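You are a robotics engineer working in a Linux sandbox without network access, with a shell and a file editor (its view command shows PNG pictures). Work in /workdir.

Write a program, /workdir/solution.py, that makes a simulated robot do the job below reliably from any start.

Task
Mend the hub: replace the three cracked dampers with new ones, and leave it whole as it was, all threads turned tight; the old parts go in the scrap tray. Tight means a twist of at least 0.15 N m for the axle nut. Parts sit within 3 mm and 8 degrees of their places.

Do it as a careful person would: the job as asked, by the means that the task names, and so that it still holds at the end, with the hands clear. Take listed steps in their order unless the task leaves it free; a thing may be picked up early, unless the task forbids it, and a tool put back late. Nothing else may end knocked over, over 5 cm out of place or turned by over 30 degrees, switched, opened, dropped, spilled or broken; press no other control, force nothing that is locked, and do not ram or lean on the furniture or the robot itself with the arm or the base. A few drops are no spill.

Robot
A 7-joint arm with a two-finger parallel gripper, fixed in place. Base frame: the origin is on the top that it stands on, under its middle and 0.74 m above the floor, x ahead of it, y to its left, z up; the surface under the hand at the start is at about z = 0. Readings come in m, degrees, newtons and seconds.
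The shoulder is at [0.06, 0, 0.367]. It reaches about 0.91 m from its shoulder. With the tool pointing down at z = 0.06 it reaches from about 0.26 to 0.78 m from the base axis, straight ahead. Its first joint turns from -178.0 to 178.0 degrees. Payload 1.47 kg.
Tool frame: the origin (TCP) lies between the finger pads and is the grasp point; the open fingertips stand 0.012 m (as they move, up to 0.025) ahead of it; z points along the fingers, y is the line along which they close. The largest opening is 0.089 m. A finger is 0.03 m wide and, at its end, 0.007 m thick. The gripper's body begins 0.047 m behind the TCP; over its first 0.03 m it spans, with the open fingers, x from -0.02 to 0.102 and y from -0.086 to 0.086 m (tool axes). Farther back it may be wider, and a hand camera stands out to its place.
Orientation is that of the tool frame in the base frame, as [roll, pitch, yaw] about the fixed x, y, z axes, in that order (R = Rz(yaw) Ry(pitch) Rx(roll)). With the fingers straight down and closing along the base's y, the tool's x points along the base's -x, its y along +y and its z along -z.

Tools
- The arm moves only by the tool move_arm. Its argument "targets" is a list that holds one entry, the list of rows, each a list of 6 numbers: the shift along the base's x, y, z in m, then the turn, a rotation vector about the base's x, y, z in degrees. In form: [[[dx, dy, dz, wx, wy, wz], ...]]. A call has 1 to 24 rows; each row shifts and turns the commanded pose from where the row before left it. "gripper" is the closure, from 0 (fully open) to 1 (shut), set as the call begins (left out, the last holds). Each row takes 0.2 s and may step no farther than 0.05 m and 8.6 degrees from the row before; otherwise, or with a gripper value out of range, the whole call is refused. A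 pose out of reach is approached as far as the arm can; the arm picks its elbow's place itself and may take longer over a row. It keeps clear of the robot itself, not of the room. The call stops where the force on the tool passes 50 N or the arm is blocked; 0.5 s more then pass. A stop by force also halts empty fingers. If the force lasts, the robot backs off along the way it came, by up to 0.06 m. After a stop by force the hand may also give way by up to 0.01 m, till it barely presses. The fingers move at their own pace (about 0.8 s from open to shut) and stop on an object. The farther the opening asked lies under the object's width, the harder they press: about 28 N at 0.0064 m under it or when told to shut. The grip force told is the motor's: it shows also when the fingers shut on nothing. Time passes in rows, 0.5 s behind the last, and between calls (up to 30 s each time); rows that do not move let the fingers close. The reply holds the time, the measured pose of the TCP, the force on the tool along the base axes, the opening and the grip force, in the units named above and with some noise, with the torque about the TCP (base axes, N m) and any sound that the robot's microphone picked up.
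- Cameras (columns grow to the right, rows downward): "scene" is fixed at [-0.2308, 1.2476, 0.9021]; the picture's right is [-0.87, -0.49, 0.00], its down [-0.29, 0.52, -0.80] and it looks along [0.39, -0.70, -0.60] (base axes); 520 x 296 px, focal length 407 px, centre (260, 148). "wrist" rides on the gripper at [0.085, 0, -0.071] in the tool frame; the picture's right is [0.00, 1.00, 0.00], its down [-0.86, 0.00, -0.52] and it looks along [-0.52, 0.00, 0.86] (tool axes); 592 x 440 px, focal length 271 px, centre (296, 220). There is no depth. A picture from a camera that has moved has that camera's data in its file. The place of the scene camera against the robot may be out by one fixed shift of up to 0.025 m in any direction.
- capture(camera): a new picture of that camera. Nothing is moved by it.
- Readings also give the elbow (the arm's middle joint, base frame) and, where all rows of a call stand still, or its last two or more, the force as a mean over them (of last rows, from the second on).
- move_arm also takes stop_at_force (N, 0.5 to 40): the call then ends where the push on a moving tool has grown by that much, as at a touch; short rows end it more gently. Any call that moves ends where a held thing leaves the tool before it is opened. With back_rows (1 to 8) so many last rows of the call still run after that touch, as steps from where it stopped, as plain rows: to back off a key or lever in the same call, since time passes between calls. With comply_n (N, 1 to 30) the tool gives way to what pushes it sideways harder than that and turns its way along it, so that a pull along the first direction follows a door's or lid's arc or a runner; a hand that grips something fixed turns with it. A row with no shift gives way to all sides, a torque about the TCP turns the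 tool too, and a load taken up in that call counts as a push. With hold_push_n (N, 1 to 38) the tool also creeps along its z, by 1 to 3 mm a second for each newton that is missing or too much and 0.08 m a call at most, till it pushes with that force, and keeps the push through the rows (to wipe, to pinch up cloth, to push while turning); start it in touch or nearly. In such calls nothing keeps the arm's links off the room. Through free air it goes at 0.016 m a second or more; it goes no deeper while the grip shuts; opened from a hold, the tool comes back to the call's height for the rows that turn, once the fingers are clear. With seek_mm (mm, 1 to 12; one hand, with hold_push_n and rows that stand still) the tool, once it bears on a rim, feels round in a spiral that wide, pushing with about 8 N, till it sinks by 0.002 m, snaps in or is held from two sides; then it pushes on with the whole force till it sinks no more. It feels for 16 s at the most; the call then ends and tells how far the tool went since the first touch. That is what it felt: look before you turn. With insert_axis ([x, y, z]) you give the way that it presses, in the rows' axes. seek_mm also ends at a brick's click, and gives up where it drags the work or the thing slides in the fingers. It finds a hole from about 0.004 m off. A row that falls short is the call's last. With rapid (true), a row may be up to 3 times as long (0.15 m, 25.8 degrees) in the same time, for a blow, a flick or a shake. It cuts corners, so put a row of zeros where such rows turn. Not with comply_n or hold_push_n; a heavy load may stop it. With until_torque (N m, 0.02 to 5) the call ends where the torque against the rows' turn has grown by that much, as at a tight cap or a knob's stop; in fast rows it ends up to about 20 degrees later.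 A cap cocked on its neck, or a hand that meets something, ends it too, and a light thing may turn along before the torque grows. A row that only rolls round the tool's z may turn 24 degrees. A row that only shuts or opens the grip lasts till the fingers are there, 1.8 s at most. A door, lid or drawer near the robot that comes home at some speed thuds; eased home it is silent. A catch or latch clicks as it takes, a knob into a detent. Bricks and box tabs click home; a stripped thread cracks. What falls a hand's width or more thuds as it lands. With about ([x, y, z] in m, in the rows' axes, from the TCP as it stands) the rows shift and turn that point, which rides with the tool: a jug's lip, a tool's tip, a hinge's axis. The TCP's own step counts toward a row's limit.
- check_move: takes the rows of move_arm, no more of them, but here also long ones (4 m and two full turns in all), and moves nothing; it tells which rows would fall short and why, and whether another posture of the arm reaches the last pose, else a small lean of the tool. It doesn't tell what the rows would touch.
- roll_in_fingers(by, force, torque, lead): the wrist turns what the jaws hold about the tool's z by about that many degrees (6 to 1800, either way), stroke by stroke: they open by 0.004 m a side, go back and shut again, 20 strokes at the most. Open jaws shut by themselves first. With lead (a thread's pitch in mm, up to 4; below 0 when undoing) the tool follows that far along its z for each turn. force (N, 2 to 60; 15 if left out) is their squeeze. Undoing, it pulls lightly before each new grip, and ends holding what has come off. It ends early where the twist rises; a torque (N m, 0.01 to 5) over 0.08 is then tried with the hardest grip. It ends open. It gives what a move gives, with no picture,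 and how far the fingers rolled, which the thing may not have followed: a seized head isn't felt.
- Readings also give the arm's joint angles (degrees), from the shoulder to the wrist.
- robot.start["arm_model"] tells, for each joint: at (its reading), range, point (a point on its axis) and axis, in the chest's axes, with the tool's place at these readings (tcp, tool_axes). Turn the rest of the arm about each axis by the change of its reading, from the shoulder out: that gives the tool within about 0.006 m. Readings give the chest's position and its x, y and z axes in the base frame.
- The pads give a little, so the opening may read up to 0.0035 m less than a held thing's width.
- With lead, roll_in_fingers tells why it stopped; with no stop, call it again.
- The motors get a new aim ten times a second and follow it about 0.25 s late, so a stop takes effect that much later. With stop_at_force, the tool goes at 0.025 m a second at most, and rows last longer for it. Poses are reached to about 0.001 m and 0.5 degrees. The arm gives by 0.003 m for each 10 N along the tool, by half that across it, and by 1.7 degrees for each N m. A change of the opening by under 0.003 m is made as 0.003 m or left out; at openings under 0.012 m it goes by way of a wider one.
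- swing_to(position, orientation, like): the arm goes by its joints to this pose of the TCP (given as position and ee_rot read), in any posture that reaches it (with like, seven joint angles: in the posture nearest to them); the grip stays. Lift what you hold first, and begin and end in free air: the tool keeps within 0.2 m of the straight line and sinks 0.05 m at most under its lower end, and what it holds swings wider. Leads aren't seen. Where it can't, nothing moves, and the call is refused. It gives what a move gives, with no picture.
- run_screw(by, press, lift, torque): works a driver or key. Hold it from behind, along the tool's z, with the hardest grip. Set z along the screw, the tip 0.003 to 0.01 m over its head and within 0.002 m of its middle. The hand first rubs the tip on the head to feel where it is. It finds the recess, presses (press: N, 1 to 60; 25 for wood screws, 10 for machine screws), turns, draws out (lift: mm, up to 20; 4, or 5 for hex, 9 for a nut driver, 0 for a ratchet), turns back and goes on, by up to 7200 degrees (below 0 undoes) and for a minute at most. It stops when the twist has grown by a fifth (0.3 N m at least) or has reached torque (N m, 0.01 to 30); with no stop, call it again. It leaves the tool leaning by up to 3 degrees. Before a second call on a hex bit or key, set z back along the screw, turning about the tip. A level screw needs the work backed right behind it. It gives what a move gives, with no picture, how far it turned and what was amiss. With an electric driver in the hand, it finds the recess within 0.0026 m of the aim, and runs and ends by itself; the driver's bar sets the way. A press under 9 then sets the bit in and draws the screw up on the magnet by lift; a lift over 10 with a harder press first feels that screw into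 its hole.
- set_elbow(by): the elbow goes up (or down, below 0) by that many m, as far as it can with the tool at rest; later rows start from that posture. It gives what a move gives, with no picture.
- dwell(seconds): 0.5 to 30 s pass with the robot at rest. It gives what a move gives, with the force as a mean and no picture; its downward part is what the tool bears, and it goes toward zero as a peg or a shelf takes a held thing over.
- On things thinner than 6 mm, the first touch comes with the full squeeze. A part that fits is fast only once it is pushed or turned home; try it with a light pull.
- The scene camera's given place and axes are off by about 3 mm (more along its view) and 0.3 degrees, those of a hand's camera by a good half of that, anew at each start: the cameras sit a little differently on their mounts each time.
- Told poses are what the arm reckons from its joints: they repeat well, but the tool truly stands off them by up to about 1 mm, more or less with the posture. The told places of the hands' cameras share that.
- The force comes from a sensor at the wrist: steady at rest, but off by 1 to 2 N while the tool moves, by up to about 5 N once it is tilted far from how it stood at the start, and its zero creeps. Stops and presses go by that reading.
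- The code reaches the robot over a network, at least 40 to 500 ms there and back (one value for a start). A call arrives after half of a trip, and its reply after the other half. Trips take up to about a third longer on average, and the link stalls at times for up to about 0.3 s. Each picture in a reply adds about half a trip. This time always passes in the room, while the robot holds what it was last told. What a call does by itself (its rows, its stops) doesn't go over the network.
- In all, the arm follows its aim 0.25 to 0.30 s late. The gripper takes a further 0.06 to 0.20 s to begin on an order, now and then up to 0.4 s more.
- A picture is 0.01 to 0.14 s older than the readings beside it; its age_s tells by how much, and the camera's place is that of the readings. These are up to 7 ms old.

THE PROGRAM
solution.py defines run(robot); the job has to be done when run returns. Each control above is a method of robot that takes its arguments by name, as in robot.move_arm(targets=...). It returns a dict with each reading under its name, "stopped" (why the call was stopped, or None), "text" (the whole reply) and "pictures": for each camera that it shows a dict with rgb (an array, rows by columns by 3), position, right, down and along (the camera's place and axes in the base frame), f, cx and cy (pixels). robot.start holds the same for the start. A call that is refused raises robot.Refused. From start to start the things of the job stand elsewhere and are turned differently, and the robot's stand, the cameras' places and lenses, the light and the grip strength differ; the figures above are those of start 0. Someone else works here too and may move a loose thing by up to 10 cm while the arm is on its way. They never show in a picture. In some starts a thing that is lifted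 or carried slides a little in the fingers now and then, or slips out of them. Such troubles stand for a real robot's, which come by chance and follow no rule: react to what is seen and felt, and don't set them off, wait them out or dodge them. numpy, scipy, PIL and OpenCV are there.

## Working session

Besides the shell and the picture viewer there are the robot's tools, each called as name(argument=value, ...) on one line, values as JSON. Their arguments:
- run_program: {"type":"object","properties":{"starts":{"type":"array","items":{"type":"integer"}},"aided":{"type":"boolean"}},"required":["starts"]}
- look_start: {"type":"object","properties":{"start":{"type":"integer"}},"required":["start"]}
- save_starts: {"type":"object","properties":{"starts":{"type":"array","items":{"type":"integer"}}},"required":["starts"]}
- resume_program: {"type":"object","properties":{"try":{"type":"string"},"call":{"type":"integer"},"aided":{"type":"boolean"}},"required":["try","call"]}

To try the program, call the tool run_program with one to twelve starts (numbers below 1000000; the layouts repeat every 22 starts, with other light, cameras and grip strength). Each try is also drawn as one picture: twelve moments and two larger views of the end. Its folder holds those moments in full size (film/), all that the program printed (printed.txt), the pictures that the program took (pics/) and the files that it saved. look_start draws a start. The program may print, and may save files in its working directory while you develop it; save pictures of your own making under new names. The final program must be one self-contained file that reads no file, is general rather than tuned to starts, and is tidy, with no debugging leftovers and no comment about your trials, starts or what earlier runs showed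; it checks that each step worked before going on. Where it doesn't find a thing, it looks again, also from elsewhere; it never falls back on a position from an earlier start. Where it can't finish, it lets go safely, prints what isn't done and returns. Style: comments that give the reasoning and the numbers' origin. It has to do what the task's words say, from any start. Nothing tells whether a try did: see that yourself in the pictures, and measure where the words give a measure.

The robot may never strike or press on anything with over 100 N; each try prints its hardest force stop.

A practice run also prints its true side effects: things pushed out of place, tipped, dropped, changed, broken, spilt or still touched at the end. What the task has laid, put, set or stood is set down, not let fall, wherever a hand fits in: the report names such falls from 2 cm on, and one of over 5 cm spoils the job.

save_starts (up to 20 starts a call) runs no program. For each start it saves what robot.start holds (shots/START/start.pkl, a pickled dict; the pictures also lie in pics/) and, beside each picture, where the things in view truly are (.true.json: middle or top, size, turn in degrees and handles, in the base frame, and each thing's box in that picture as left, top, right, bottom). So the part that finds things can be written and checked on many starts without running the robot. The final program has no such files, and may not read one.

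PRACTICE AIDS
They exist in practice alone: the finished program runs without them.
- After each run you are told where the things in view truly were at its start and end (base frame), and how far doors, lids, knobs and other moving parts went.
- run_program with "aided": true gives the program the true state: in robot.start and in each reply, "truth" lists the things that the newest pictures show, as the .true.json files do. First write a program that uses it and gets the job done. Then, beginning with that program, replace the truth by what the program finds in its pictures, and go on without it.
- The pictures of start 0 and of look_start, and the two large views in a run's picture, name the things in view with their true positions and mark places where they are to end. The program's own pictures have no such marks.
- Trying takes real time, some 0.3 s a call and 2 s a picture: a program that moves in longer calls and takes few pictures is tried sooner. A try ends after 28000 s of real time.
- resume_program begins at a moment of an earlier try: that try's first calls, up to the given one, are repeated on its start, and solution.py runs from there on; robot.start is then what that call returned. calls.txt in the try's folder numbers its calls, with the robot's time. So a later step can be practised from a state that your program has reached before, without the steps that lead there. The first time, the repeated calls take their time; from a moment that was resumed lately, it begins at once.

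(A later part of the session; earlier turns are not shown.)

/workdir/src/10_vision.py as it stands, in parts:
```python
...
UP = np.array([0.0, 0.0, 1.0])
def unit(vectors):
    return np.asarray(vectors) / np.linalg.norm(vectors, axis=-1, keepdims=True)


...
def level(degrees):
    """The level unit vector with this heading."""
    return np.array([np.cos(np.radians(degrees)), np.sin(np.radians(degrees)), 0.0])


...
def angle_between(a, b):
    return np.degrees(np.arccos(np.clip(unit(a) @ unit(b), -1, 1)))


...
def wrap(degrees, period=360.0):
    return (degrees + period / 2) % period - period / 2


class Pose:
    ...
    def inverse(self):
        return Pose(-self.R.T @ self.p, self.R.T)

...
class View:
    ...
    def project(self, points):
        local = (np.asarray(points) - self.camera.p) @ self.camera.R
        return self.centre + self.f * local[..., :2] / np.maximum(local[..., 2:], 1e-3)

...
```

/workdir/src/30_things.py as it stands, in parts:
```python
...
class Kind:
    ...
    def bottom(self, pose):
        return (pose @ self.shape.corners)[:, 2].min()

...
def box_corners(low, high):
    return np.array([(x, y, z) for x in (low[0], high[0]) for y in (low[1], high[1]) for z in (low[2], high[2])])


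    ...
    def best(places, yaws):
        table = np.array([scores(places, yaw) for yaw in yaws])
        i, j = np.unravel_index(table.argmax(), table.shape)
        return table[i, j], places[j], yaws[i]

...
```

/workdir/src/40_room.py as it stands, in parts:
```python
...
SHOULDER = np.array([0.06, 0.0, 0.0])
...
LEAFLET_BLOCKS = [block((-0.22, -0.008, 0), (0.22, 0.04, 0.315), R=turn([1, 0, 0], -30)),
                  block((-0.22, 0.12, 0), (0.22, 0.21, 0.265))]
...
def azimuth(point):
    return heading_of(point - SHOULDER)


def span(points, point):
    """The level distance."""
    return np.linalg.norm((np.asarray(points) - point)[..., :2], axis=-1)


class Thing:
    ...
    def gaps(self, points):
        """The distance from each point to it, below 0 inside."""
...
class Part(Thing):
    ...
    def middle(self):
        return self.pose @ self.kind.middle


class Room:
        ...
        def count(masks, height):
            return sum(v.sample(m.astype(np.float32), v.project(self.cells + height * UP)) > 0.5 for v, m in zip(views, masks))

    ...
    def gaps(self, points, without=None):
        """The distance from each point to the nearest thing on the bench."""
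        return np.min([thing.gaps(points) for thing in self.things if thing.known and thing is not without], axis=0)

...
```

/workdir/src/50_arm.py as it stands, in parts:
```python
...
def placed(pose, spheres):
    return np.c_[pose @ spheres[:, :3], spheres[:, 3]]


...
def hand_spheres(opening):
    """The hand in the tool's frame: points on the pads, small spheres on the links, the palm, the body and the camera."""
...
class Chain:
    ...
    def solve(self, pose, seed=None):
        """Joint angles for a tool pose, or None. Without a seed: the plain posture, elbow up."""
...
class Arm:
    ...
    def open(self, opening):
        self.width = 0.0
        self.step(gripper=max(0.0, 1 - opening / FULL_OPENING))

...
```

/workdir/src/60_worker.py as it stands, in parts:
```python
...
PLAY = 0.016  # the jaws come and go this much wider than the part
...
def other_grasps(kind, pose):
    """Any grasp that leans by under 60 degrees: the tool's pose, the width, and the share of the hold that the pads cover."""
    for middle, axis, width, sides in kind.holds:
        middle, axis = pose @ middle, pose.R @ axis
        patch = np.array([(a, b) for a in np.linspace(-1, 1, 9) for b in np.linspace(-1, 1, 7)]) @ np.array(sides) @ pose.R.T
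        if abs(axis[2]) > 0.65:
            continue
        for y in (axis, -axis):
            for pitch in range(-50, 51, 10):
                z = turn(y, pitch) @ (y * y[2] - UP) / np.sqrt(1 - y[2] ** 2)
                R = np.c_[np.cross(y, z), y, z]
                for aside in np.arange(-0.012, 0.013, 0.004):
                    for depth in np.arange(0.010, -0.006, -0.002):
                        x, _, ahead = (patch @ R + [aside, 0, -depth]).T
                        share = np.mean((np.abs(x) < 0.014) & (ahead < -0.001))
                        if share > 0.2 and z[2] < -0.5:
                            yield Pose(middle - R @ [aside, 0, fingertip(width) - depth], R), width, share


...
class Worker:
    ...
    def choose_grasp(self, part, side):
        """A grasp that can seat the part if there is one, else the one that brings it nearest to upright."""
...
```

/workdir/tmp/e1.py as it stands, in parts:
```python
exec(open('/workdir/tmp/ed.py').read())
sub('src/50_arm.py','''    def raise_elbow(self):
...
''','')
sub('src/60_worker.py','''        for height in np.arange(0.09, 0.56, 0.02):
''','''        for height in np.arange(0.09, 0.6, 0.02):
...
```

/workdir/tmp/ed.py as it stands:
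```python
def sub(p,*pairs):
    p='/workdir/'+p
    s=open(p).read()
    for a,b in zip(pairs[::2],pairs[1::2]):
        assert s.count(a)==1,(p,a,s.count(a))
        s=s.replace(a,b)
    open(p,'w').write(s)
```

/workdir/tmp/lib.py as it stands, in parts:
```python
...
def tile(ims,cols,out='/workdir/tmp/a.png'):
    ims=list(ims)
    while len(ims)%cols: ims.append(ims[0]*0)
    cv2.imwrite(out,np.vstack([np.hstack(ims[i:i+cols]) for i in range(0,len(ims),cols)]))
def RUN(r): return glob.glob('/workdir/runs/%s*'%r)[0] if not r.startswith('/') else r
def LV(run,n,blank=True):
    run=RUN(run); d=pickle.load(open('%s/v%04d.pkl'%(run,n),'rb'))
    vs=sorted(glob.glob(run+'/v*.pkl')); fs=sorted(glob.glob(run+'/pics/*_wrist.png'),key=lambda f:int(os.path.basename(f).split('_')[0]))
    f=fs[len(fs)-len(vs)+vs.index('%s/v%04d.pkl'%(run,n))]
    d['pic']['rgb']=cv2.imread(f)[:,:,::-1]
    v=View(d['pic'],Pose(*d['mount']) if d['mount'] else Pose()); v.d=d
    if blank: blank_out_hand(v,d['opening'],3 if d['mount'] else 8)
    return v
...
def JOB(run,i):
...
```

```bash
cd /workdir && cat src/70_job.py
```

```text
# ---------------------------------------------------------------------------------------------
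# The job.

LEAD = 0.00125  # the axle's thread rises this much in a turn
# The nut is turned in strokes from one side of the wrist's range to the other, by whole flats.
STROKE = 240
# Parts have about 0.0008 of room in their places: feeling round in steps of 0.0011 cannot miss.
NUDGES = sorted(((x, y) for x in range(-3, 4) for y in range(-1, 2)), key=lambda n: n[0] ** 2 + 1.5 * n[1] ** 2)[:15]
NUDGE = 0.0011


class HubJob(Worker):
    def __init__(self, robot):
        super().__init__(robot)
        self.hub, self.tray, self.board, self.leaflet = (
            self.room.add(Thing(blocks, Pose(), False)) for blocks in (HUB_BLOCKS, TRAY_BLOCKS, BOARD_BLOCKS, LEAFLET_BLOCKS))
        self.nut, self.spacer, self.sprocket, *dampers = (
            self.room.add(Part(kind, Pose())) for kind in [NUT, SPACER, SPROCKET] + 3 * [OLD_DAMPER] + 3 * [NEW_DAMPER])
        self.cracked, self.spares = dampers[:3], dampers[3:]
        self.overviews = []
        # Where each part belongs, in the hub's frame.
        self.homes = {part: Pose(z * UP) for part, z in
                      ((self.nut, NUT_SEAT), (self.spacer, SPACER_SEAT), (self.sprocket, SPROCKET_SEAT))}
        for k, pair in enumerate(zip(self.cracked, self.spares)):
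            self.homes.update(dict.fromkeys(pair, Pose.upright(POCKET_RADIUS * level(120 * k) + POCKET_FLOOR * UP, 120 * k)))

    def steps(self):
        """The spares are found before the hub is opened, so that it is not left open for want of them."""
        def each(verb, action, parts):
            return [(verb.format(part.kind.name), functools.partial(action, part)) for part in parts]

        stack = [self.nut, self.spacer, self.sprocket]
        return ([('find the things', self.survey), ('measure the hub', self.measure_hub)]
                + each('find a {}', self.find_spare, self.spares)
                + each('take the {} off', self.put_aside, stack)
                + [('find the pockets', self.find_pockets)]
                + each('put a {} in the tray', self.scrap, self.cracked)
                + each('fit a {}', self.fit_part, self.spares)
                + each('put the {} back', self.fit_part, stack[:0:-1])
                + [('screw the axle nut on tight', self.screw_on), ('check the work', self.check_work)])

    def home(self, part):
        return self.hub.pose @ self.homes[part]

    # -- Finding

    def survey(self):
        """Find the hub by its ring of bolts, and round it the tray, the board and the leaflet."""
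        start = azimuth(self.arm.pose.p)
        sides = iter((0, 30, -30, 60, -60, 90, -90, 15, -15))
        while not self.hub.known:
            side = next(sides, None)
            if side is None:
                raise Mishap('the hub is not to be found')
            view = self.overview(start + side)
            self.overviews.append(view)
            for pose in find_bolt_circle(view, SPROCKET_SEAT)[:1]:
                self.hub.pose, rating, _ = fit(CLOSED_HUB, pose.shifted(-SPROCKET_SEAT * UP), [view], FLAT)
                self.hub.known = rating > 0.4
        hub, shift = self.hub.pose.p, 3 * len(self.overviews) % 11
        self.overviews += [self.overview(azimuth(hub) + side + shift) for side in (-40, -5, 30)]
        self.room.map_bench(self.overviews)
        for thing, finder in ((self.tray, find_tray), (self.board, find_board), (self.leaflet, find_leaflet)):
            thing.pose, score = finder(self.overviews, hub, 0.45)
            thing.known = score > 1.0
        if not (self.tray.known and self.board.known and self.leaflet.known):
            raise Mishap('the tray, the board or the leaflet is not to be found')
        self.room.out_of_bounds.append(self.leaflet)
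        self.lowest = 0.045

    def measure_hub(self):
        """Views from all round and from two heights agree only with the camera's true seat, so they give that too."""
        views, centre = [], self.hub.pose.p
        for height, side in ((0.30, 0), (0.17, -90), (0.17, 0), (0.17, 90)):
            self.travel(Pose(centre + height * UP, pointing_down(azimuth(centre) + side)))
            views.append(self.look())
        pose, rating, mount = fit(CLOSED_HUB, self.hub.pose, views, [0.005, 0.005, 0, 0, 0, 3], (10, 8, 6, 4, 3, 2, 1.5),
                                  mount_slack=[0.002, 0.002, 0.003, 0.2, 0.2, 0.2])
        if rating < 0.5:
            raise Mishap('the hub does not look as it should')
        self.hub.pose, self.mount = pose, mount
        for part in (self.spacer, self.sprocket):
            part.pose, part.known, part.fitted = self.home(part), True, True
        if not self.is_fitted(self.nut, views):
            raise Mishap('the axle nut is not to be seen')

    def is_fitted(self, part, views):
        """Whether the views show the part in its place (the nut: anywhere on the thread); if so, that is noted."""
        kind, home = part.kind, self.home(part)
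        poses = [home]
        if part is self.nut:
            poses = [home @ Pose.upright(z * UP, yaw) for z in (0, 0.004, 0.008) for yaw in range(0, 60, 10)]
        pose, rating = best_fit(kind.fitted_shape, poses, views, 0.001, [0.0005, 0.0005, 0.002, 0, 0, 3])
        high = pose.p[2] - home.p[2]
        if rating > kind.sure and span(pose.p, home.p) < 0.003 and (part is self.nut or high < 0.003):
            part.pose = Pose([*home.p[:2], max(pose.p[2], home.p[2])], pose.R) if part is self.nut else home
            part.known = part.fitted = True
            return True
        return False

    def hub_views(self):
        return [view for view in (self.look_at(self.hub.pose.p + 0.08 * UP, 0.19, side) for side in (-60, 60)) if view]

    def locate_part(self, part):
        """Make sure that a part's place is known. One that was lost over the hub may have dropped into its place."""
        if part.known or part is self.held:
            return
        if span(part.pose.p, self.hub.pose.p) > 0.08 or not self.is_fitted(part, self.hub_views()):
            self.find(part)

    def find_spare(self, part):
        part.pose = self.board.pose
        self.find(part, self.overviews)

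    def find_pockets(self):
        """The pockets lie under every other bolt of the sprocket: the cracked dampers show which."""
        views = self.hub_views()

        def rating(hub):
            return sum(rate(OLD_DAMPER.fitted_shape, hub @ self.homes[part], views) for part in self.cracked)

        other = self.hub.pose @ Pose.upright((0, 0, 0), 60)
        if rating(other) > rating(self.hub.pose):
            self.hub.pose, self.homes[self.sprocket] = other, Pose.upright(SPROCKET_SEAT * UP, -60)
        for part in self.cracked:
            part.pose = self.home(part)
        if not any([self.is_fitted(part, views) for part in self.cracked]):
            raise Mishap('the cracked dampers are not to be seen')

    # -- Taking apart

    def take(self, part):
        """Have the part in hand, clear of the hub."""
        if part is self.held:
            return
        on_axle = span(part.pose.p, self.hub.pose.p) < 0.005
        if part is self.nut and part.fitted:
            self.pinch(part, -STROKE / 2)
            self.unscrew()
        else:
            self.pinch(part)
        self.lift(part, AXLE_TOP + 0.01 if on_axle else part.kind.bottom(part.pose) + 0.035)

    def park(self):
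        """Set the held part down on the bare bench, where the hand has room for the other parts too."""
        others = [part.middle for part in self.homes if part.known and not part.fitted and part not in self.cracked]
        radius = np.abs(self.held.kind.high[:2]).max()
        self.set_down(self.room.free_places(radius, self.hub.pose.p, [self.hub.pose.p] + others))

    def put_aside(self, part):
        self.locate_part(part)
        if part is self.held or self.hub.gaps(part.middle[None])[0] < 0.04 + part.kind.high[0]:
            self.take(part)
            self.park()

    def in_tray(self, part):
        x, y, z = self.tray.pose.inverse() @ part.middle
        return part.known and abs(x) < 0.09 and abs(y) < 0.07 and z < TRAY_RIM

    def check_tray(self, view):
        """The tray is loose, and may have been moved with all that is in it."""
        pose, score = find_tray([view], self.tray.pose.p, 0.15)
        pose = Pose.upright(pose.p, self.tray.pose.yaw + wrap(pose.yaw - self.tray.pose.yaw, 180))
        if score > 0.8 and (span(pose.p, self.tray.pose.p) > 0.008 or abs(wrap(pose.yaw - self.tray.pose.yaw)) > 5):
            for part in filter(self.in_tray, self.homes):
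                part.pose = pose @ self.tray.pose.inverse() @ part.pose
            self.tray.pose, self.chosen = pose, None
            raise Mishap('the tray has been moved')

    def scrap(self, part):
        self.locate_part(part)
        if self.in_tray(part):
            return
        self.take(part)
        # The tray's ends are filled first, which leaves most room for the fingers.
        spots = [(abs(y) / 2 - abs(x), self.tray.pose @ [x, y, TRAY_FLOOR])
                 for x in np.linspace(-0.06, 0.06, 9) for y in np.linspace(-0.04, 0.04, 5)]
        self.set_down(spots, self.check_tray)
        if not self.in_tray(part):
            raise Mishap('a cracked damper is not in the tray')

    # -- Putting together

    def can_seat(self):
        """Whether the held part sits about as in a seating grasp, so that the fingers will clear the hub."""
        tool, wanted = self.grip.inverse(), seating_grasps(self.held.kind)[0]
        facing = len(self.held.kind.headings) > 1 or abs(tool.yaw) < 15
        return (facing and angle_between(tool.R[:, 2], -UP) < 12 and span(tool.p, wanted.p) < 0.01
                and -0.004 < tool.p[2] - wanted.p[2] < 0.008)

    def take_for_seating(self, part):
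        """A part that lies badly or far off is first set down nearer and more upright; twice is enough for any."""
        for _ in range(4):
            self.take(part)
            if self.can_seat():
                return
            self.park()
        raise Mishap(f'the {part.kind.name} will not come upright')

    def seat(self, goal, entry, depth):
        """Lower the held part till its bottom is at `depth` or under; at the height `entry` it goes in or meets a rim."""
        def tool(height, nudge=Pose()):
            pose = Pose([*goal.p[:2], height], goal.R) @ self.grip.inverse()
            return Pose(pose.p + pose.R @ nudge.p, pose.R)

        part = self.held
        self.travel(tool(entry + 0.015))
        self.look()
        if not self.can_seat():
            raise Mishap(f'the {part.kind.name} has slid in the fingers')
        for x, y in NUDGES:
            nudge = Pose([x * NUDGE, y * NUDGE, 0])
            self.arm.toward(tool(entry + 0.005, nudge), 0.004, stop_at_force=TOUCH + 4)
            self.arm.toward(tool(goal.p[2] - 0.006, nudge), 0.002, stop_at_force=TOUCH)
            if self.held_bottom() < depth:
                return
        # Set down and taken anew, the part sits in the fingers as it should.
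        self.park()
        raise Mishap(f'the {part.kind.name} does not go in')

    def round_goal(self, part, side):
        """The place of a part that fits at any yaw, turned so that the camera comes to this side."""
        centre = self.home(part).p
        return Pose.upright(centre, azimuth(centre) + side - self.grip.inverse().yaw)

    def fit_part(self, part):
        self.locate_part(part)
        if part.fitted:
            return
        self.take_for_seating(part)
        goal = self.round_goal(part, 0) if part is self.spacer else self.home(part)
        self.seat(goal, HUB_TOP if part in self.spares else AXLE_TOP, goal.p[2] + 0.003)
        self.let_go()
        if not self.is_fitted(part, [self.look()]):
            raise Mishap(f'the {part.kind.name} does not sit as it should')

    # -- The nut

    def turn_nut(self, degrees, pace, **options):
        """Turn the nut (anticlockwise from above), following its thread. Tells whether the turn was stopped."""
        grip = self.arm.pose.inverse() @ self.nut.pose
        stopped = self.arm.step(LEAD * degrees / 360 * UP, degrees * UP, turn_pace=pace, rapid=True, **options)
        self.nut.pose = self.arm.pose @ grip
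        return stopped

    def regrip_nut(self, side):
        """Open, turn by whole flats till the camera is at this side, and shut again."""
        back = 60 * round((side - wrap(self.arm.pose.yaw - azimuth(self.arm.pose.p))) / 60)
        self.arm.open(NUT.width + PLAY)
        self.arm.step(rotation=back * UP, turn_pace=24)
        if abs(self.arm.shut() - NUT.width) > 0.004:
            self.nut.known = False
            raise Mishap('the jaws missed the axle nut')

    def nut_holds(self):
        """Pull by 0.003: the arm gives that much for 10 N, and a free nut weighs next to nothing."""
        before = self.arm.load()
        self.arm.step(0.003 * UP)
        holds = before - self.arm.load() > 3
        self.arm.step(-0.003 * UP)
        return holds

    def unscrew(self):
        """Ends with the nut free in the jaws. The thread holds it for about 0.008 of the axle."""
        for stroke in range(14):
            if stroke:
                self.regrip_nut(-STROKE / 2)
                self.turn_nut(STROKE, 24)
            else:
                self.turn_nut(24, 4)
                self.turn_nut(STROKE - 24, 24)
            if self.nut.pose.p[2] > NUT_SEAT + 0.005 and not self.nut_holds():
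                return
        self.nut.known = False
        raise Mishap('the axle nut does not come off')

    def screw_on(self):
        nut = self.nut
        self.locate_part(nut)
        if not nut.fitted:
            self.take_for_seating(nut)
            self.seat(self.round_goal(nut, STROKE / 2), AXLE_TOP, AXLE_TOP - 0.006)
            # Let go and taken anew, the nut is on the tool's axis.
            self.let_go()
            if not self.is_fitted(nut, self.hub_views()):
                raise Mishap('the axle nut is not on the axle')
        self.pinch(nut, STROKE / 2)
        self.arm.step(-0.001 * UP)
        for stroke in range(16):
            if stroke:
                self.regrip_nut(STROKE / 2)
            flats = self.arm.opening
            stopped = self.turn_nut(-STROKE, 12, until_torque=0.2)
            if (stopped or self.arm.opening > flats + 0.001) and self.tighten(flats):
                break
        else:
            nut.known = False
            raise Mishap('the axle nut does not tighten')
        self.arm.open(NUT.width + PLAY)
        self.arm.glide(backed_off(self.arm.aim, HOVER), 0.015)

    def tighten(self, flats):
        """Turn on in small steps till the nut's corners pry the jaws apart, which takes about 0.3 N m."""
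        twists = []
        while len(twists) < 3 or (len(twists) < 8 and self.arm.opening < flats + 0.0007):
            self.turn_nut(-2.5, 2.5)
            twists.append(self.arm.reply['moment'][2])
        # One reading is good to 0.07 N m, the mean of three to 0.04: the 0.15 that is asked is then sure.
        return np.mean(twists[-3:]) > 0.23

    def check_work(self):
        views = self.hub_views()
        if not all(self.is_fitted(part, views) for part in (self.sprocket, self.nut)) or self.nut.pose.p[2] > NUT_SEAT + 0.002:
            raise Mishap('the hub is not whole')

    # -- The whole

    def persist(self, step):
        """Try a step till it works, six times at the most. Gives what went wrong last, or None."""
        trouble = None
        for _ in range(6):
            try:
                if trouble:
                    self.recover()
                step()
                return None
            except (Mishap, self.arm.robot.Refused) as mishap:
                trouble = mishap
        return trouble

    def stand_back(self):
        """Set down what is still held, and lift the hand clear."""
        if self.persist(lambda: self.held and self.park()) and self.held:
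            self.arm.step(-self.held_bottom() * UP, pace=0.004, stop_at_force=TOUCH)
            self.let_go()
        self.arm.toward(self.lifted(self.arm.aim, 0.25, hand_spheres(FULL_OPENING), self.arm.joints)[0])


def run(robot):
    job = HubJob(robot)
    steps = job.steps()
    for i, (_, step) in enumerate(steps):
        trouble = job.persist(step)
        if trouble:
            print(f'Stopped, as {trouble}. Not done:', '; '.join(name for name, _ in steps[i:]))
            job.persist(job.recover)
            break
    else:
        print('The hub is mended.')
    job.persist(job.stand_back)
```

```bash
cd /workdir && cat dev.py build.sh tmp/lib.py tmp/t5.py tmp/ed.py; ls runs
```

```text
# ===================================== development harness =====================================
import pickle, os, sys, traceback
EXTRA = None
RESUME = None      # path of a state file
STOP_AFTER = None  # index of the last step
exec(open('/workdir/devcfg.py').read()) if os.path.exists('/workdir/devcfg.py') else None
LOG = open('log.txt', 'w', buffering=1)
D = dict(n=0, t=0, depth=0, truth=[], pics=0, job=None, notes=[])
def log(*a): print('%6.1f %4d' % (D['t'], D['n']), '  ' * D['depth'], *a, file=LOG)
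def fp(p): return '(%.1f %.1f %.1f | y%.1f t%.1f)' % (*(p.p * 1000), p.yaw, p.tilt)
def fg(p): return '(%.2f %.2f %.2f | %s)' % (*(p.p * 1000), rotation_vector(p.R @ np.diag([1., -1, -1]) @ turn(UP, -round(heading_of((p.R @ np.diag([1., -1, -1]))[:, 0]) / 15) * 15)).round(1))
NAMES = {'spacer': 'spacer collar', 'sprocket': 'rear sprocket'}
def truth_of(kind, pose):
    mid = pose @ kind.middle
    c = [t for t in D['truth'] if t['name'] == NAMES.get(kind.name, kind.name) and 'centre' in t]
    if not c: return ''
    t = min(c, key=lambda t: np.linalg.norm(t['centre'] - mid))
    return 'TRUTH d=%s yaw %s tilt %s' % (((mid - t['centre']) * 1000).round(1), t['yaw'], t['tilt'])
class Spy:
    def __init__(s, robot): s._r = robot; s.start = robot.start; s.Refused = robot.Refused
    def __getattr__(s, name):
        f = getattr(s._r, name)
        def call(**kw):
            try: r = f(**kw)
            except s._r.Refused as e:
                log('REFUSED', name, e, kw); D['notes'].append('#%d REF' % D['n']); raise
            D['n'] += 1
            if 'truth' in r: D['truth'] = r['truth']
            if name == 'capture':
                job = D['job']; D['pics'] += 1
                pic = dict(r['pictures']['wrist']); pic.pop('rgb')
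                pickle.dump(dict(pic=pic, truth=r.get('truth'), opening=job.arm.opening, n=D['n'], mount=job.mount and (job.mount.p, job.mount.R),
                                 held=job.held and job.held.kind.name, grip=job.held and (job.grip.p, job.grip.R)), open('v%04d.pkl' % D['n'], 'wb'))
                log('capture')
            else:
                D['t'] = r['t']
                extra = [l for l in r['text'].split('\n') if not l.startswith(('t:', 'position', 'ee_rot', 'force', 'mean force', 'moment', 'grip_w', 'finger_f', 'joint angles', 'elbow', 'chest', 'joints allow'))]
                arg = {k: round(v, 2) for k, v in kw.items() if k not in ('targets', 'position', 'orientation', 'like')}
                if 'targets' in kw:
                    rows = np.array(kw['targets'][0]); arg['d'] = '%dx %s %s' % (len(rows), (rows.sum(0)[:3] * 1000).round(1), rows.sum(0)[3:].round(1))
                if 'like' in kw: arg['dq'] = int(np.abs(np.array(kw['like']) - r['joint angles']).max()); arg['q'] = np.round(r['joint angles']).astype(int).tolist()
                D['line'] = ('.', name, ' '.join('%s=%s' % x for x in arg.items()), '->', (np.array(r['position']) * 1000).round(1), 'F', r.get('mean force', r['force']), 'Mz', r['moment'][2], 'w', r['grip_width'], 'ff', r['finger_force'], ' '.join(extra).replace('the force on the tool changed by as much', 'TOUCH')[:150])
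            return r
        return call
_note = Arm.note
def note(self, reply, aim):
    try: _note(self, reply, aim)
    finally:
        line = D.pop('line', None)
        if line: log(*line[:5], 'e', ((self.pose.p - self.aim.p) * 1000).round(1), *line[5:])
Arm.note = note
def traced(cls, name, after=None):
    f = getattr(cls, name)
    def g(self, *a, **k):
        log(name, *[x.kind.name for x in a if isinstance(x, Part)], *[np.round(x, 3) for x in a if isinstance(x, (np.ndarray, float, int))])
        D['depth'] += 1
        try:
            r = f(self, *a, **k)
            if after: log('=', after(self, r, *a))
            return r
        except Mishap as e:
            if not getattr(e, 'logged', 0):
                log('MISHAP', e); e.logged = 1; D['notes'].append('%.0fs #%d %s: %s' % (D['t'], D['n'], name, e))
            raise
        finally: D['depth'] -= 1
    setattr(cls, name, g)
_best_fit, _fit = best_fit, fit
def best_fit(shape, poses, views, *a, **k):
    r = _best_fit(shape, poses, views, *a, **k); log('  best_fit', fp(r[0]), 'rating %.2f' % r[1]); return r
def _wrap_finder(f):
    def g(*a):
        r = f(*a); log(f.__name__, fp(r[0]), 'score %.2f' % r[1]); return r
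    return g
find_tray, find_board, find_leaflet = map(_wrap_finder, (find_tray, find_board, find_leaflet))
_part = lambda s, r, part, *a: '%s %s %s' % (r if r is not None else '', fp(part.pose), truth_of(part.kind, part.pose))
for _n in ('confirm', 'examine'): traced(Worker, _n, _part)
traced(HubJob, 'is_fitted', _part)
traced(Worker, 'measure_grip', lambda s, r, v: '%s rate %.2f %s' % (fg(s.grip), rate(s.held.kind.held_shape, v.tool @ s.grip, [v]), truth_of(s.held.kind, v.tool @ s.grip)))
traced(Worker, 'choose_grasp', lambda s, r, *a: '%s w %.3f' % (fp(r[0]), r[1]))
traced(HubJob, 'measure_hub', lambda s, r: '%s mount %s %s' % (fp(s.hub.pose), (s.mount.p * 1000).round(1), rotation_vector(s.mount.R).round(2)))
traced(HubJob, 'seat', lambda s, r, goal, *a: 'above goal %.1f' % ((s.held_bottom() - goal.p[2]) * 1000))
traced(Worker, 'held_bottom', lambda s, r: '%.1f' % (r * 1000))
for _n in ('travel', 'find', 'pinch', 'lift', 'set_down', 'let_go', 'recover'): traced(Worker, _n)
for _n in ('survey', 'find_pockets', 'put_aside', 'scrap', 'fit_part', 'screw_on', 'check_work', 'unscrew', 'take_for_seating'): traced(HubJob, _n)
for _n in ('nut_holds', 'tighten', 'can_seat'): traced(HubJob, _n, lambda s, r, *a: r)
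def _things(job): return [(t.pose.p, t.pose.R, t.known, getattr(t, 'fitted', None)) for t in job.room.things]
def save_state(job, i):
    st = dict(i=i, n=D['n'], things=_things(job), mount=job.mount and (job.mount.p, job.mount.R), lowest=job.lowest, bare=np.packbits(job.room.bare),
              to_cloth=job.room.to_cloth.astype('f2'), to_edge=job.room.to_edge.astype('f2'), start={k: v for k, v in D['start'].items() if k != 'pictures'},
              aim=(job.arm.aim.p, job.arm.aim.R), homes=[(h.p, h.R) for h in job.homes.values()], reply={k: v for k, v in job.arm.reply.items() if k != 'pictures'})
    import gzip; pickle.dump(st, gzip.open('state%02d.pk' % i, 'wb'))
def load_state(job, st):
    for t, (p, R, known, fitted) in zip(job.room.things, st['things']):
        t.pose, t.known = Pose(p, R), known
        if fitted is not None: t.fitted = fitted
    job.mount = st['mount'] and Pose(*st['mount']); job.lowest = st['lowest']; room = job.room
    room.bare = np.unpackbits(st['bare'])[:room.bare.size].reshape(room.bare.shape) > 0
    room.to_cloth, room.to_edge = st['to_cloth'].astype(float), st['to_edge'].astype(float); room.out_of_bounds.append(job.leaflet)
    for k, h in zip(list(job.homes), st['homes']): job.homes[k] = Pose(*h)
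    job.arm.note(st['reply'], Pose(*st['aim']))
def run(robot):
    spy = Spy(robot); first = 0
    if RESUME:
        import gzip; st = pickle.load(gzip.open(RESUME)); spy.start = st['start']; D['n'] = st['n']; first = st['i']
    D['start'] = spy.start
    job = D['job'] = HubJob(spy)
    if RESUME: load_state(job, st)
    steps = job.steps()
    try:
        if EXTRA: EXTRA(job); return
        for i, (name, step) in enumerate(steps):
            if i < first: continue
            if STOP_AFTER is not None and i > STOP_AFTER: break
            save_state(job, i); log('#### STEP', i, name)
            trouble = job.persist(step)
            if trouble:
                print('STOPPED at step', i, name, ':', trouble); job.persist(job.recover); break
        else: print('MENDED')
        save_state(job, 99)
        job.persist(job.stand_back)
    except Exception:
        log(traceback.format_exc()); print(traceback.format_exc()[-900:])
    print('; '.join(D['notes'])[:900])
#!/bin/bash
cd /workdir
if [ "$1" = final ]; then cat src/*.py > solution.py; else cat src/*.py dev.py > solution.py; fi
python3 -m py_compile solution.py && wc -l solution.py
import os; os.environ['OMP_NUM_THREADS']='1'
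import glob,pickle,gzip,sys
for _f in sorted(glob.glob('/workdir/src/*.py')): exec(compile(open(_f).read(),_f,'exec'))
np.set_printoptions(suppress=True,linewidth=200)
def draw(view,items,scale=3,crop=None):
    im=cv2.resize(view.rgb[:,:,::-1],None,fx=scale,fy=scale,interpolation=cv2.INTER_CUBIC)
    al=[]
    for shape,pose in items:
        idx,o=shape.edges_seen(pose.inverse()@view.camera.p)
        px=(view.project(pose@shape.points[idx])+0.5)*scale-0.5; al.append(px)
        for p,k in zip(px,o): cv2.circle(im,tuple(np.round(np.clip(p,-9999,9999)*16).astype(int).tolist()),14,(0,255,0) if k else (255,0,255),-1,cv2.LINE_AA,4)
    if crop:
        c=np.vstack(al).mean(0).astype(int); h=crop//2
        im=cv2.copyMakeBorder(im,h,h,h,h,0); c=np.clip(c,0,np.array(im.shape[1::-1])-crop); im=im[c[1]:c[1]+crop,c[0]:c[0]+crop]
    return im
def tile(ims,cols,out='/workdir/tmp/a.png'):
    ims=list(ims)
    while len(ims)%cols: ims.append(ims[0]*0)
    cv2.imwrite(out,np.vstack([np.hstack(ims[i:i+cols]) for i in range(0,len(ims),cols)]))
def RUN(r): return glob.glob('/workdir/runs/%s*'%r)[0] if not r.startswith('/') else r
def LV(run,n,blank=True):
    run=RUN(run); d=pickle.load(open('%s/v%04d.pkl'%(run,n),'rb'))
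    vs=sorted(glob.glob(run+'/v*.pkl')); fs=sorted(glob.glob(run+'/pics/*_wrist.png'),key=lambda f:int(os.path.basename(f).split('_')[0]))
    f=fs[len(fs)-len(vs)+vs.index('%s/v%04d.pkl'%(run,n))]
    d['pic']['rgb']=cv2.imread(f)[:,:,::-1]
    v=View(d['pic'],Pose(*d['mount']) if d['mount'] else Pose()); v.d=d
    if blank: blank_out_hand(v,d['opening'],3 if d['mount'] else 8)
    return v
class Fake:
    class Refused(Exception): pass
    def __init__(s,start): s.start=start
def JOB(run,i):
    st=pickle.load(gzip.open('%s/state%02d.pk'%(RUN(run),i))); job=HubJob(Fake(st['start']))
    for t,(p,R,known,fitted) in zip(job.room.things,st['things']):
        t.pose,t.known=Pose(p,R),known
        if fitted is not None: t.fitted=fitted
    job.mount=st['mount'] and Pose(*st['mount']); job.lowest=st['lowest']; room=job.room
    room.bare=np.unpackbits(st['bare'])[:room.bare.size].reshape(room.bare.shape)>0
    room.to_cloth,room.to_edge=st['to_cloth'].astype(float),st['to_edge'].astype(float); room.out_of_bounds.append(job.leaflet)
    for k,h in zip(list(job.homes),st['homes']): job.homes[k]=Pose(*h)
    job.arm.note(st['reply'],Pose(*st['aim'])); return job
exec(open('/workdir/tmp/lib.py').read())
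import collections
for run in ('024_start18','024_start19'):
  job=JOB(run,99); part=job.spares[2]; kind=part.kind
  print(part.middle.round(3),part.pose.R.round(2).tolist(),'in board',(job.board.pose.inverse()@part.middle).round(3),'yaw rel',wrap(part.pose.yaw-azimuth(part.middle)),'bottom',kind.bottom(part.pose))
  C=collections.Counter()
  for tool,width,share in other_grasps(kind,part.pose):
    hand=placed(tool,hand_spheres(width)); key=(width,round(angle_between(tool.R[:,2],-UP)/10)*10,'out' if tool.R[:2,2]@part.middle[:2]>0 else 'in','cam out' if tool.R[:2,0]@part.middle[:2]>0 else 'cam in')
    if key[2]=='in' and key[1]>10: continue
    if (hand[:,2]-hand[:,3]).min()<=0.001: C[key+('floor',)]+=1; continue
    if job.arm.chain.solve(tool) is None: C[key+('reach',)]+=1; continue
    h=np.vstack([hand_spheres(width),hand_spheres(round(width+PLAY,3))])
    if job.room.clearance(placed(tool,h),part,cloth=False)<0.001: C[key+('hit',)]+=1; continue
    r=releases(kind,tool.inverse()@part.pose,width)
    ok=[job.is_free(backed_off(tool,b),(width,width+PLAY),part,cloth=False) for b in (0,HOVER,HOVER/3)]
    C[key+(str(ok),r and round(r[0][0]))]+=1
  for k in sorted(C,key=str):
    if k[4]!='floor': print(k,C[k],end='; ')
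  print()
ims=[]
for run in ('024_start18','024_start19'):
  job=JOB(run,99); part=job.spares[2]
  for f in sorted(glob.glob(RUN(run)+'/v*.pkl'))[-2:]:
    v=LV(run,int(f[-8:-4])); ims.append(draw(v,[(part.kind.shape,part.pose)],3,450))
tile(ims,4)
def sub(p,*pairs):
    p='/workdir/'+p
    s=open(p).read()
    for a,b in zip(pairs[::2],pairs[1::2]):
        assert s.count(a)==1,(p,a,s.count(a))
        s=s.replace(a,b)
    open(p,'w').write(s)
002_start1
004_start0
005_start0
006_start0
007_start0
008_start0
009_start0
010_start0
011_start0
012_start0
013_start10
013_start14
013_start2
013_start8
014_start0
015_start0
015_start2
016_start0
016_start2
017_start2
018_start0
019_start0
020_start1
020_start10
020_start11
020_start3
020_start4
020_start5
020_start6
020_start7
020_start8
020_start9
021_start7
021_start9
022_start0
023_start20
023_start7
024_start1
024_start10
024_start11
024_start13
024_start14
024_start16
024_start18
024_start19
024_start20
024_start3
024_start6
024_start7
```

```bash
cd /workdir && cat > tmp/t6.py <<'EOF'
exec(open('/workdir/tmp/lib.py').read())
import collections
for run in ('024_start18','024_start19'):
  job=JOB(run,99); part=job.spares[2]; kind=part.kind
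  print(run,'mid',part.middle.round(3),'R',part.pose.R.round(2).tolist(),'in board',(job.board.pose.inverse()@part.middle).round(3),'yaw rel',wrap(part.pose.yaw-azimuth(part.middle)),'bottom',kind.bottom(part.pose))
  print(' others',[(p.middle.round(3), round(span(p.middle,part.middle),3)) for p in job.spares[:2]],'board',job.board.pose.p.round(3),job.board.pose.yaw)
  C=collections.Counter(); best={}
  for tool,width,share in other_grasps(kind,part.pose):
    hand=placed(tool,hand_spheres(width)); key=(width,round(angle_between(tool.R[:,2],-UP)/10)*10,'cam out' if tool.R[:2,0]@part.middle[:2]>0 else 'cam in')
    if (hand[:,2]-hand[:,3]).min()<=0.001: continue
    if job.arm.chain.solve(tool) is None: continue
    h=placed(tool,np.vstack([hand_spheres(width),hand_spheres(round(width+PLAY,3))]))
    g={('%s%d'%(getattr(getattr(t,'kind',None),'name','thing'),i)):(t.gaps(h[:,:3])-h[:,3]).min() for i,t in enumerate(job.room.things) if t.known and t is not part}
    g['floor']=(h[:,2]-h[:,3]).min()
    k=min(g,key=g.get); C[key+(k,)]+=1
    best[key+(k,)]=max(best.get(key+(k,),(-1,)),(round(g[k],4),round(share,2)))
  for k in sorted(C,key=str): print('  ',k,C[k],best[k])
EOF
python3 tmp/t6.py
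```

```text
024_start18 mid [0.771 0.345 0.019] R [[0.93, -0.29, 0.22], [0.33, 0.92, -0.22], [-0.14, 0.28, 0.95]] in board [ 0.082 -0.117  0.019] yaw rel -6.138552513575206 bottom -0.00011005783672381371
 others [(array([0.585, 0.41 , 0.021]), np.float64(0.197)), (array([0.595, 0.281, 0.021]), np.float64(0.187))] board [0.63  0.369 0.   ] 45.4
   (0.053, 30, 'cam in', 'thing4') 24 (np.float64(-0.0018), np.float64(0.33))
   (0.053, 30, 'cam out', 'thing4') 26 (np.float64(-0.0018), np.float64(0.33))
   (0.053, 40, 'cam in', 'thing4') 14 (np.float64(-0.0032), np.float64(0.56))
   (0.053, 40, 'cam out', 'thing4') 14 (np.float64(-0.0032), np.float64(0.56))
   (0.053, 50, 'cam out', 'thing4') 9 (np.float64(-0.0064), np.float64(0.56))
024_start19 mid [0.573 0.562 0.019] R [[0.97, -0.05, 0.25], [0.12, 0.96, -0.25], [-0.23, 0.27, 0.94]] in board [ 0.087 -0.115  0.019] yaw rel -40.76910959570495 bottom -0.000446732620621915
 others [(array([0.427, 0.59 , 0.021]), np.float64(0.149)), (array([0.475, 0.544, 0.021]), np.float64(0.099))] board [0.431 0.583 0.   ] 44.5
   (0.0275, 40, 'cam in', 'thing4') 1 (np.float64(-0.0687), np.float64(0.21))
   (0.0275, 40, 'cam out', 'thing4') 1 (np.float64(-0.0687), np.float64(0.21))
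   (0.0275, 50, 'cam out', 'thing4') 27 (np.float64(-0.0754), np.float64(0.56))
   (0.053, 20, 'cam in', 'thing4') 30 (np.float64(-0.0132), np.float64(0.33))
   (0.053, 20, 'cam out', 'thing4') 30 (np.float64(-0.0132), np.float64(0.33))
   (0.053, 30, 'cam in', 'thing4') 38 (np.float64(-0.0122), np.float64(0.33))
   (0.053, 30, 'cam out', 'thing4') 38 (np.float64(-0.0122), np.float64(0.33))
   (0.053, 40, 'cam in', 'new damper12') 13 (np.float64(-0.0195), np.float64(0.22))
   (0.053, 40, 'cam out', 'thing4') 13 (np.float64(-0.0134), np.float64(0.22))
   (0.053, 50, 'cam out', 'thing4') 8 (np.float64(-0.0116), np.float64(0.22))
```

```bash
cd /workdir && cat > tmp/t7.py <<'EOF'
exec(open('/workdir/tmp/lib.py').read())
ims=[]
for run in ('024_start18','024_start19'):
  job=JOB(run,99); part=job.spares[2]
  print(job.leaflet.pose.p.round(3),job.leaflet.pose.yaw,'damper in leaflet',(job.leaflet.pose.inverse()@part.middle).round(3))
  fs=sorted(glob.glob(RUN(run)+'/v*.pkl'))
  for f in (fs[3],fs[-2],fs[-1]):
    v=LV(run,int(f[-8:-4])); im=v.rgb[:,:,::-1].copy()
    for fr,half,_ in LEAFLET_BLOCKS:
        c=job.leaflet.pose@(fr@box_corners(-half,half)); px=v.project(c)
        for i in range(8):
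            for j in range(i):
                if bin(i^j).count('1')==1: cv2.line(im,tuple(np.clip(px[i],-3000,3000).astype(int).tolist()),tuple(np.clip(px[j],-3000,3000).astype(int).tolist()),(0,0,255),1)
    ims.append(im)
tile(ims,3)
EOF
python3 tmp/t7.py; ls runs/024_start18 | head -30; ls runs/024_start18/film
```

```text
[0.582 0.109 0.   ] -135.50000000000003 damper in leaflet [-0.3   -0.035  0.019]
[0.398 0.346 0.   ] -133.70000000000002 damper in leaflet [-0.277 -0.023  0.019]
calls.txt
film
film.png
log.txt
pics
printed.txt
solution.py
state00.pk
state01.pk
state02.pk
state03.pk
state04.pk
state99.pk
v0003.pkl
v0005.pkl
v0007.pkl
v0009.pkl
v0011.pkl
v0013.pkl
v0015.pkl
v0017.pkl
v0019.pkl
v0021.pkl
v0023.pkl
v0025.pkl
v0027.pkl
v0029.pkl
00_0s.png
01_6s.png
02_6s.png
03_14s.png
04_21s.png
05_29s.png
06_29s.png
07_37s.png
08_44s.png
09_51s.png
10_51s.png
11_51s.png
```

View /workdir/tmp/a.png

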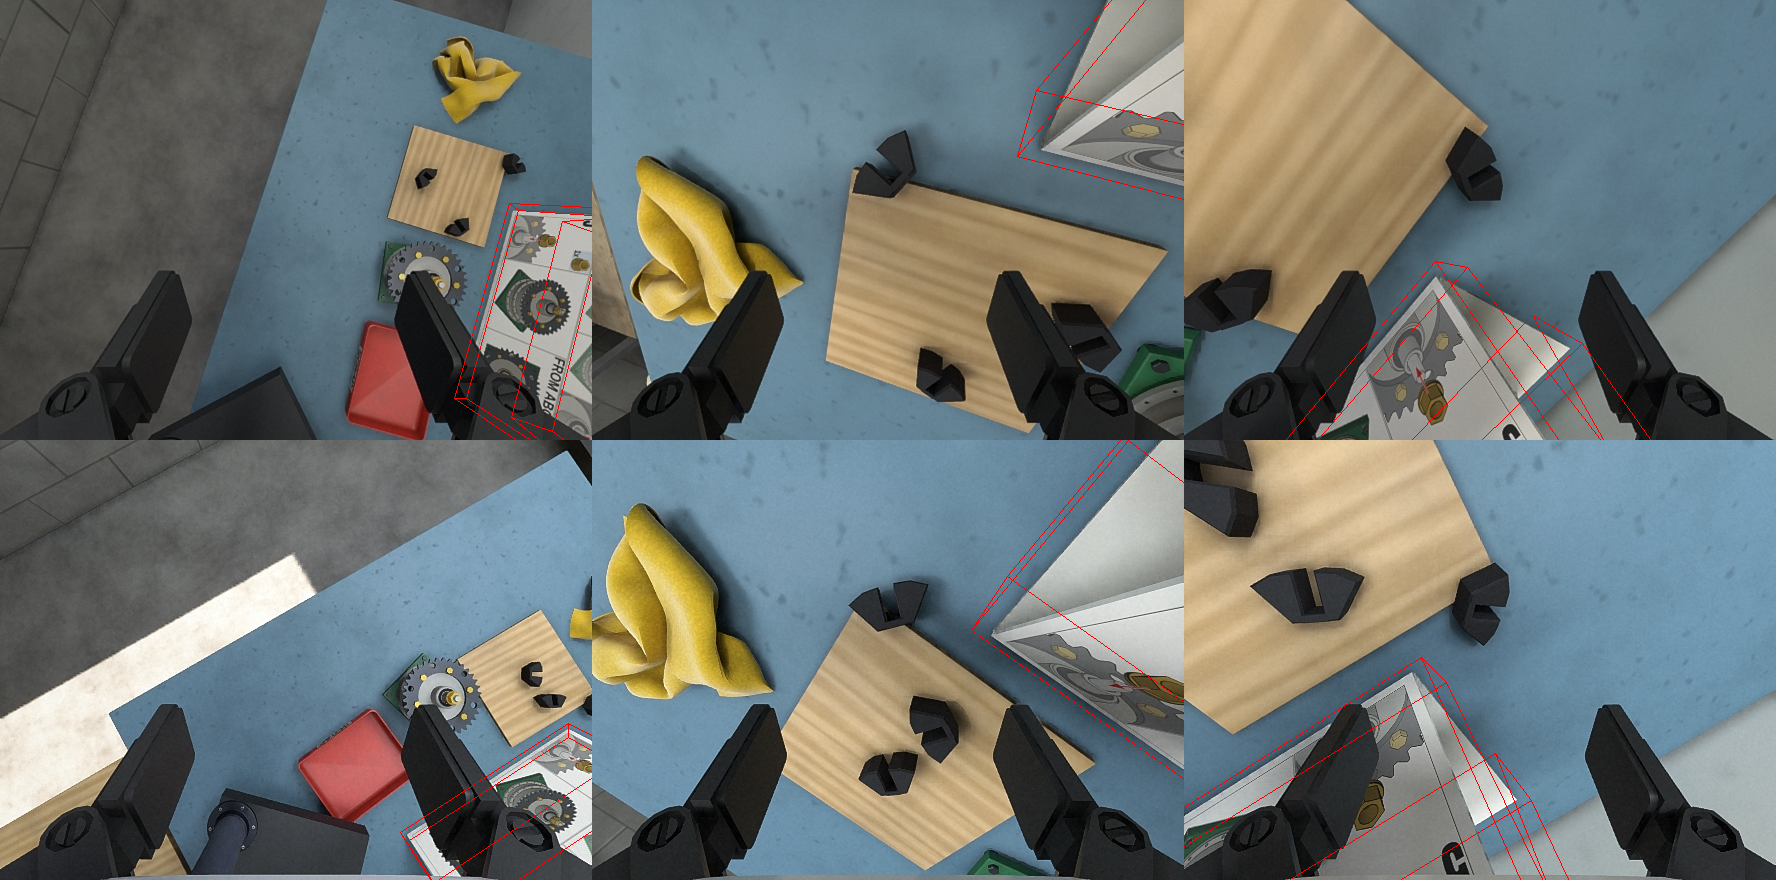

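```bash
cd /workdir && cat > tmp/e.py <<'EOF'
exec(open('/workdir/tmp/ed.py').read())
sub('src/60_worker.py',
'''        if abs(axis[2]) > 0.65:
            continue
        for y in (axis, -axis):
''','''        if abs(axis[2]) > 0.65:
            continue
        # Up to 20 degrees askew the pads still hold by friction, so the jaws may also close level.
        closings = [axis, unit(axis * [1, 1, 0])] if 0.2 < abs(axis[2]) < 0.35 else [axis]
        for y in np.vstack([closings, np.negative(closings)]):
''',
'''                        share = np.mean((np.abs(x) < 0.014) & (ahead < -0.001))
''','''                        share = np.mean((np.abs(x) < 0.014) & (ahead < -0.001)) * abs(y @ axis) ** 8
''')
EOF
python3 tmp/e.py; cat > tmp/t8.py <<'EOF'
exec(open('/workdir/tmp/lib.py').read())
import time
for run in sorted(glob.glob('/workdir/runs/024*'))+['/workdir/runs/020_start4','/workdir/runs/020_start5','/workdir/runs/020_start8']:
  try: job=JOB(run,99)
  except Exception as e: print(run,e); continue
  out=[]
  for part in job.spares:
    t=time.time()
    try:
        g,w=job.choose_grasp(part,0); tool=part.pose@g
        out.append('r%.2f tilt%.0f: w%.3f tool%.0f rel%.0f %.1fs'%(span(part.middle,SHOULDER),part.pose.tilt,w,angle_between(tool.R[:,2],-UP),angle_between(g.R[:,2],-UP),time.time()-t))
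    except Mishap as e: out.append(str(e))
  print(run[-8:],' | '.join(out))
EOF
python3 tmp/t8.py
```

```text
4_start1 r0.63 tilt0: w0.053 tool0 rel0 0.0s | r0.56 tilt0: w0.053 tool0 rel0 0.0s | r0.74 tilt0: w0.028 tool10 rel10 2.8s
_start10 r0.81 tilt0: w0.028 tool40 rel40 7.7s | r0.68 tilt0: w0.053 tool0 rel0 0.0s | r0.69 tilt17: w0.053 tool17 rel0 0.0s
_start11 r0.59 tilt0: w0.053 tool0 rel0 0.0s | r0.65 tilt0: w0.053 tool0 rel0 0.0s | r0.54 tilt0: w0.028 tool0 rel0 2.6s
_start13 r0.66 tilt0: w0.053 tool0 rel0 0.0s | r0.60 tilt0: w0.053 tool0 rel0 0.0s | r0.61 tilt0: w0.028 tool0 rel0 2.5s
_start14 r0.76 tilt0: w0.028 tool20 rel20 4.5s | r0.70 tilt0: w0.053 tool0 rel0 0.0s | r0.71 tilt19: w0.053 tool19 rel0 0.0s
_start16 r0.34 tilt0: w0.053 tool10 rel10 2.8s | r0.36 tilt0: w0.053 tool0 rel0 0.0s | r0.44 tilt0: w0.053 tool0 rel0 0.0s
_start18 r0.67 tilt0: w0.053 tool0 rel0 0.0s | r0.60 tilt0: w0.028 tool0 rel0 2.6s | r0.79 tilt18: w0.053 tool20 rel33 8.1s
_start19 r0.69 tilt0: w0.028 tool0 rel0 2.5s | r0.68 tilt0: w0.053 tool0 rel0 0.0s | r0.76 tilt21: w0.028 tool20 rel13 5.4s
_start20 r0.60 tilt0: w0.053 tool0 rel0 0.0s | r0.73 tilt0: w0.053 tool10 rel10 2.9s | r0.56 tilt0: w0.053 tool0 rel0 0.0s
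4_start3 r0.72 tilt0: w0.053 tool0 rel0 0.0s | r0.70 tilt0: w0.053 tool0 rel0 0.0s | r0.60 tilt0: w0.028 tool0 rel0 2.6s
4_start6 r0.64 tilt0: w0.053 tool0 rel0 0.0s | r0.57 tilt0: w0.053 tool0 rel0 0.0s | r0.52 tilt0: w0.053 tool0 rel0 0.0s
4_start7 r0.63 tilt0: w0.053 tool0 rel0 0.0s | r0.72 tilt0: w0.053 tool0 rel0 0.0s | r0.51 tilt0: w0.053 tool0 rel0 0.0s
0_start4 r0.73 tilt0: w0.053 tool10 rel10 2.8s | r0.79 tilt0: w0.028 tool20 rel20 4.6s | r0.64 tilt0: w0.053 tool0 rel0 0.0s
0_start5 r0.73 tilt0: w0.028 tool10 rel10 2.9s | r0.82 tilt0: w0.053 tool30 rel30 5.3s | r0.67 tilt0: w0.053 tool0 rel0 0.0s
0_start8 r0.69 tilt0: w0.053 tool0 rel0 0.0s | r0.74 tilt0: w0.053 tool10 rel10 3.0s | r0.78 tilt90: w0.024 tool20 rel90 1.9s
```

```bash
cd /workdir && cat devcfg.py; ./build.sh
```

```text
1747 solution.py
```

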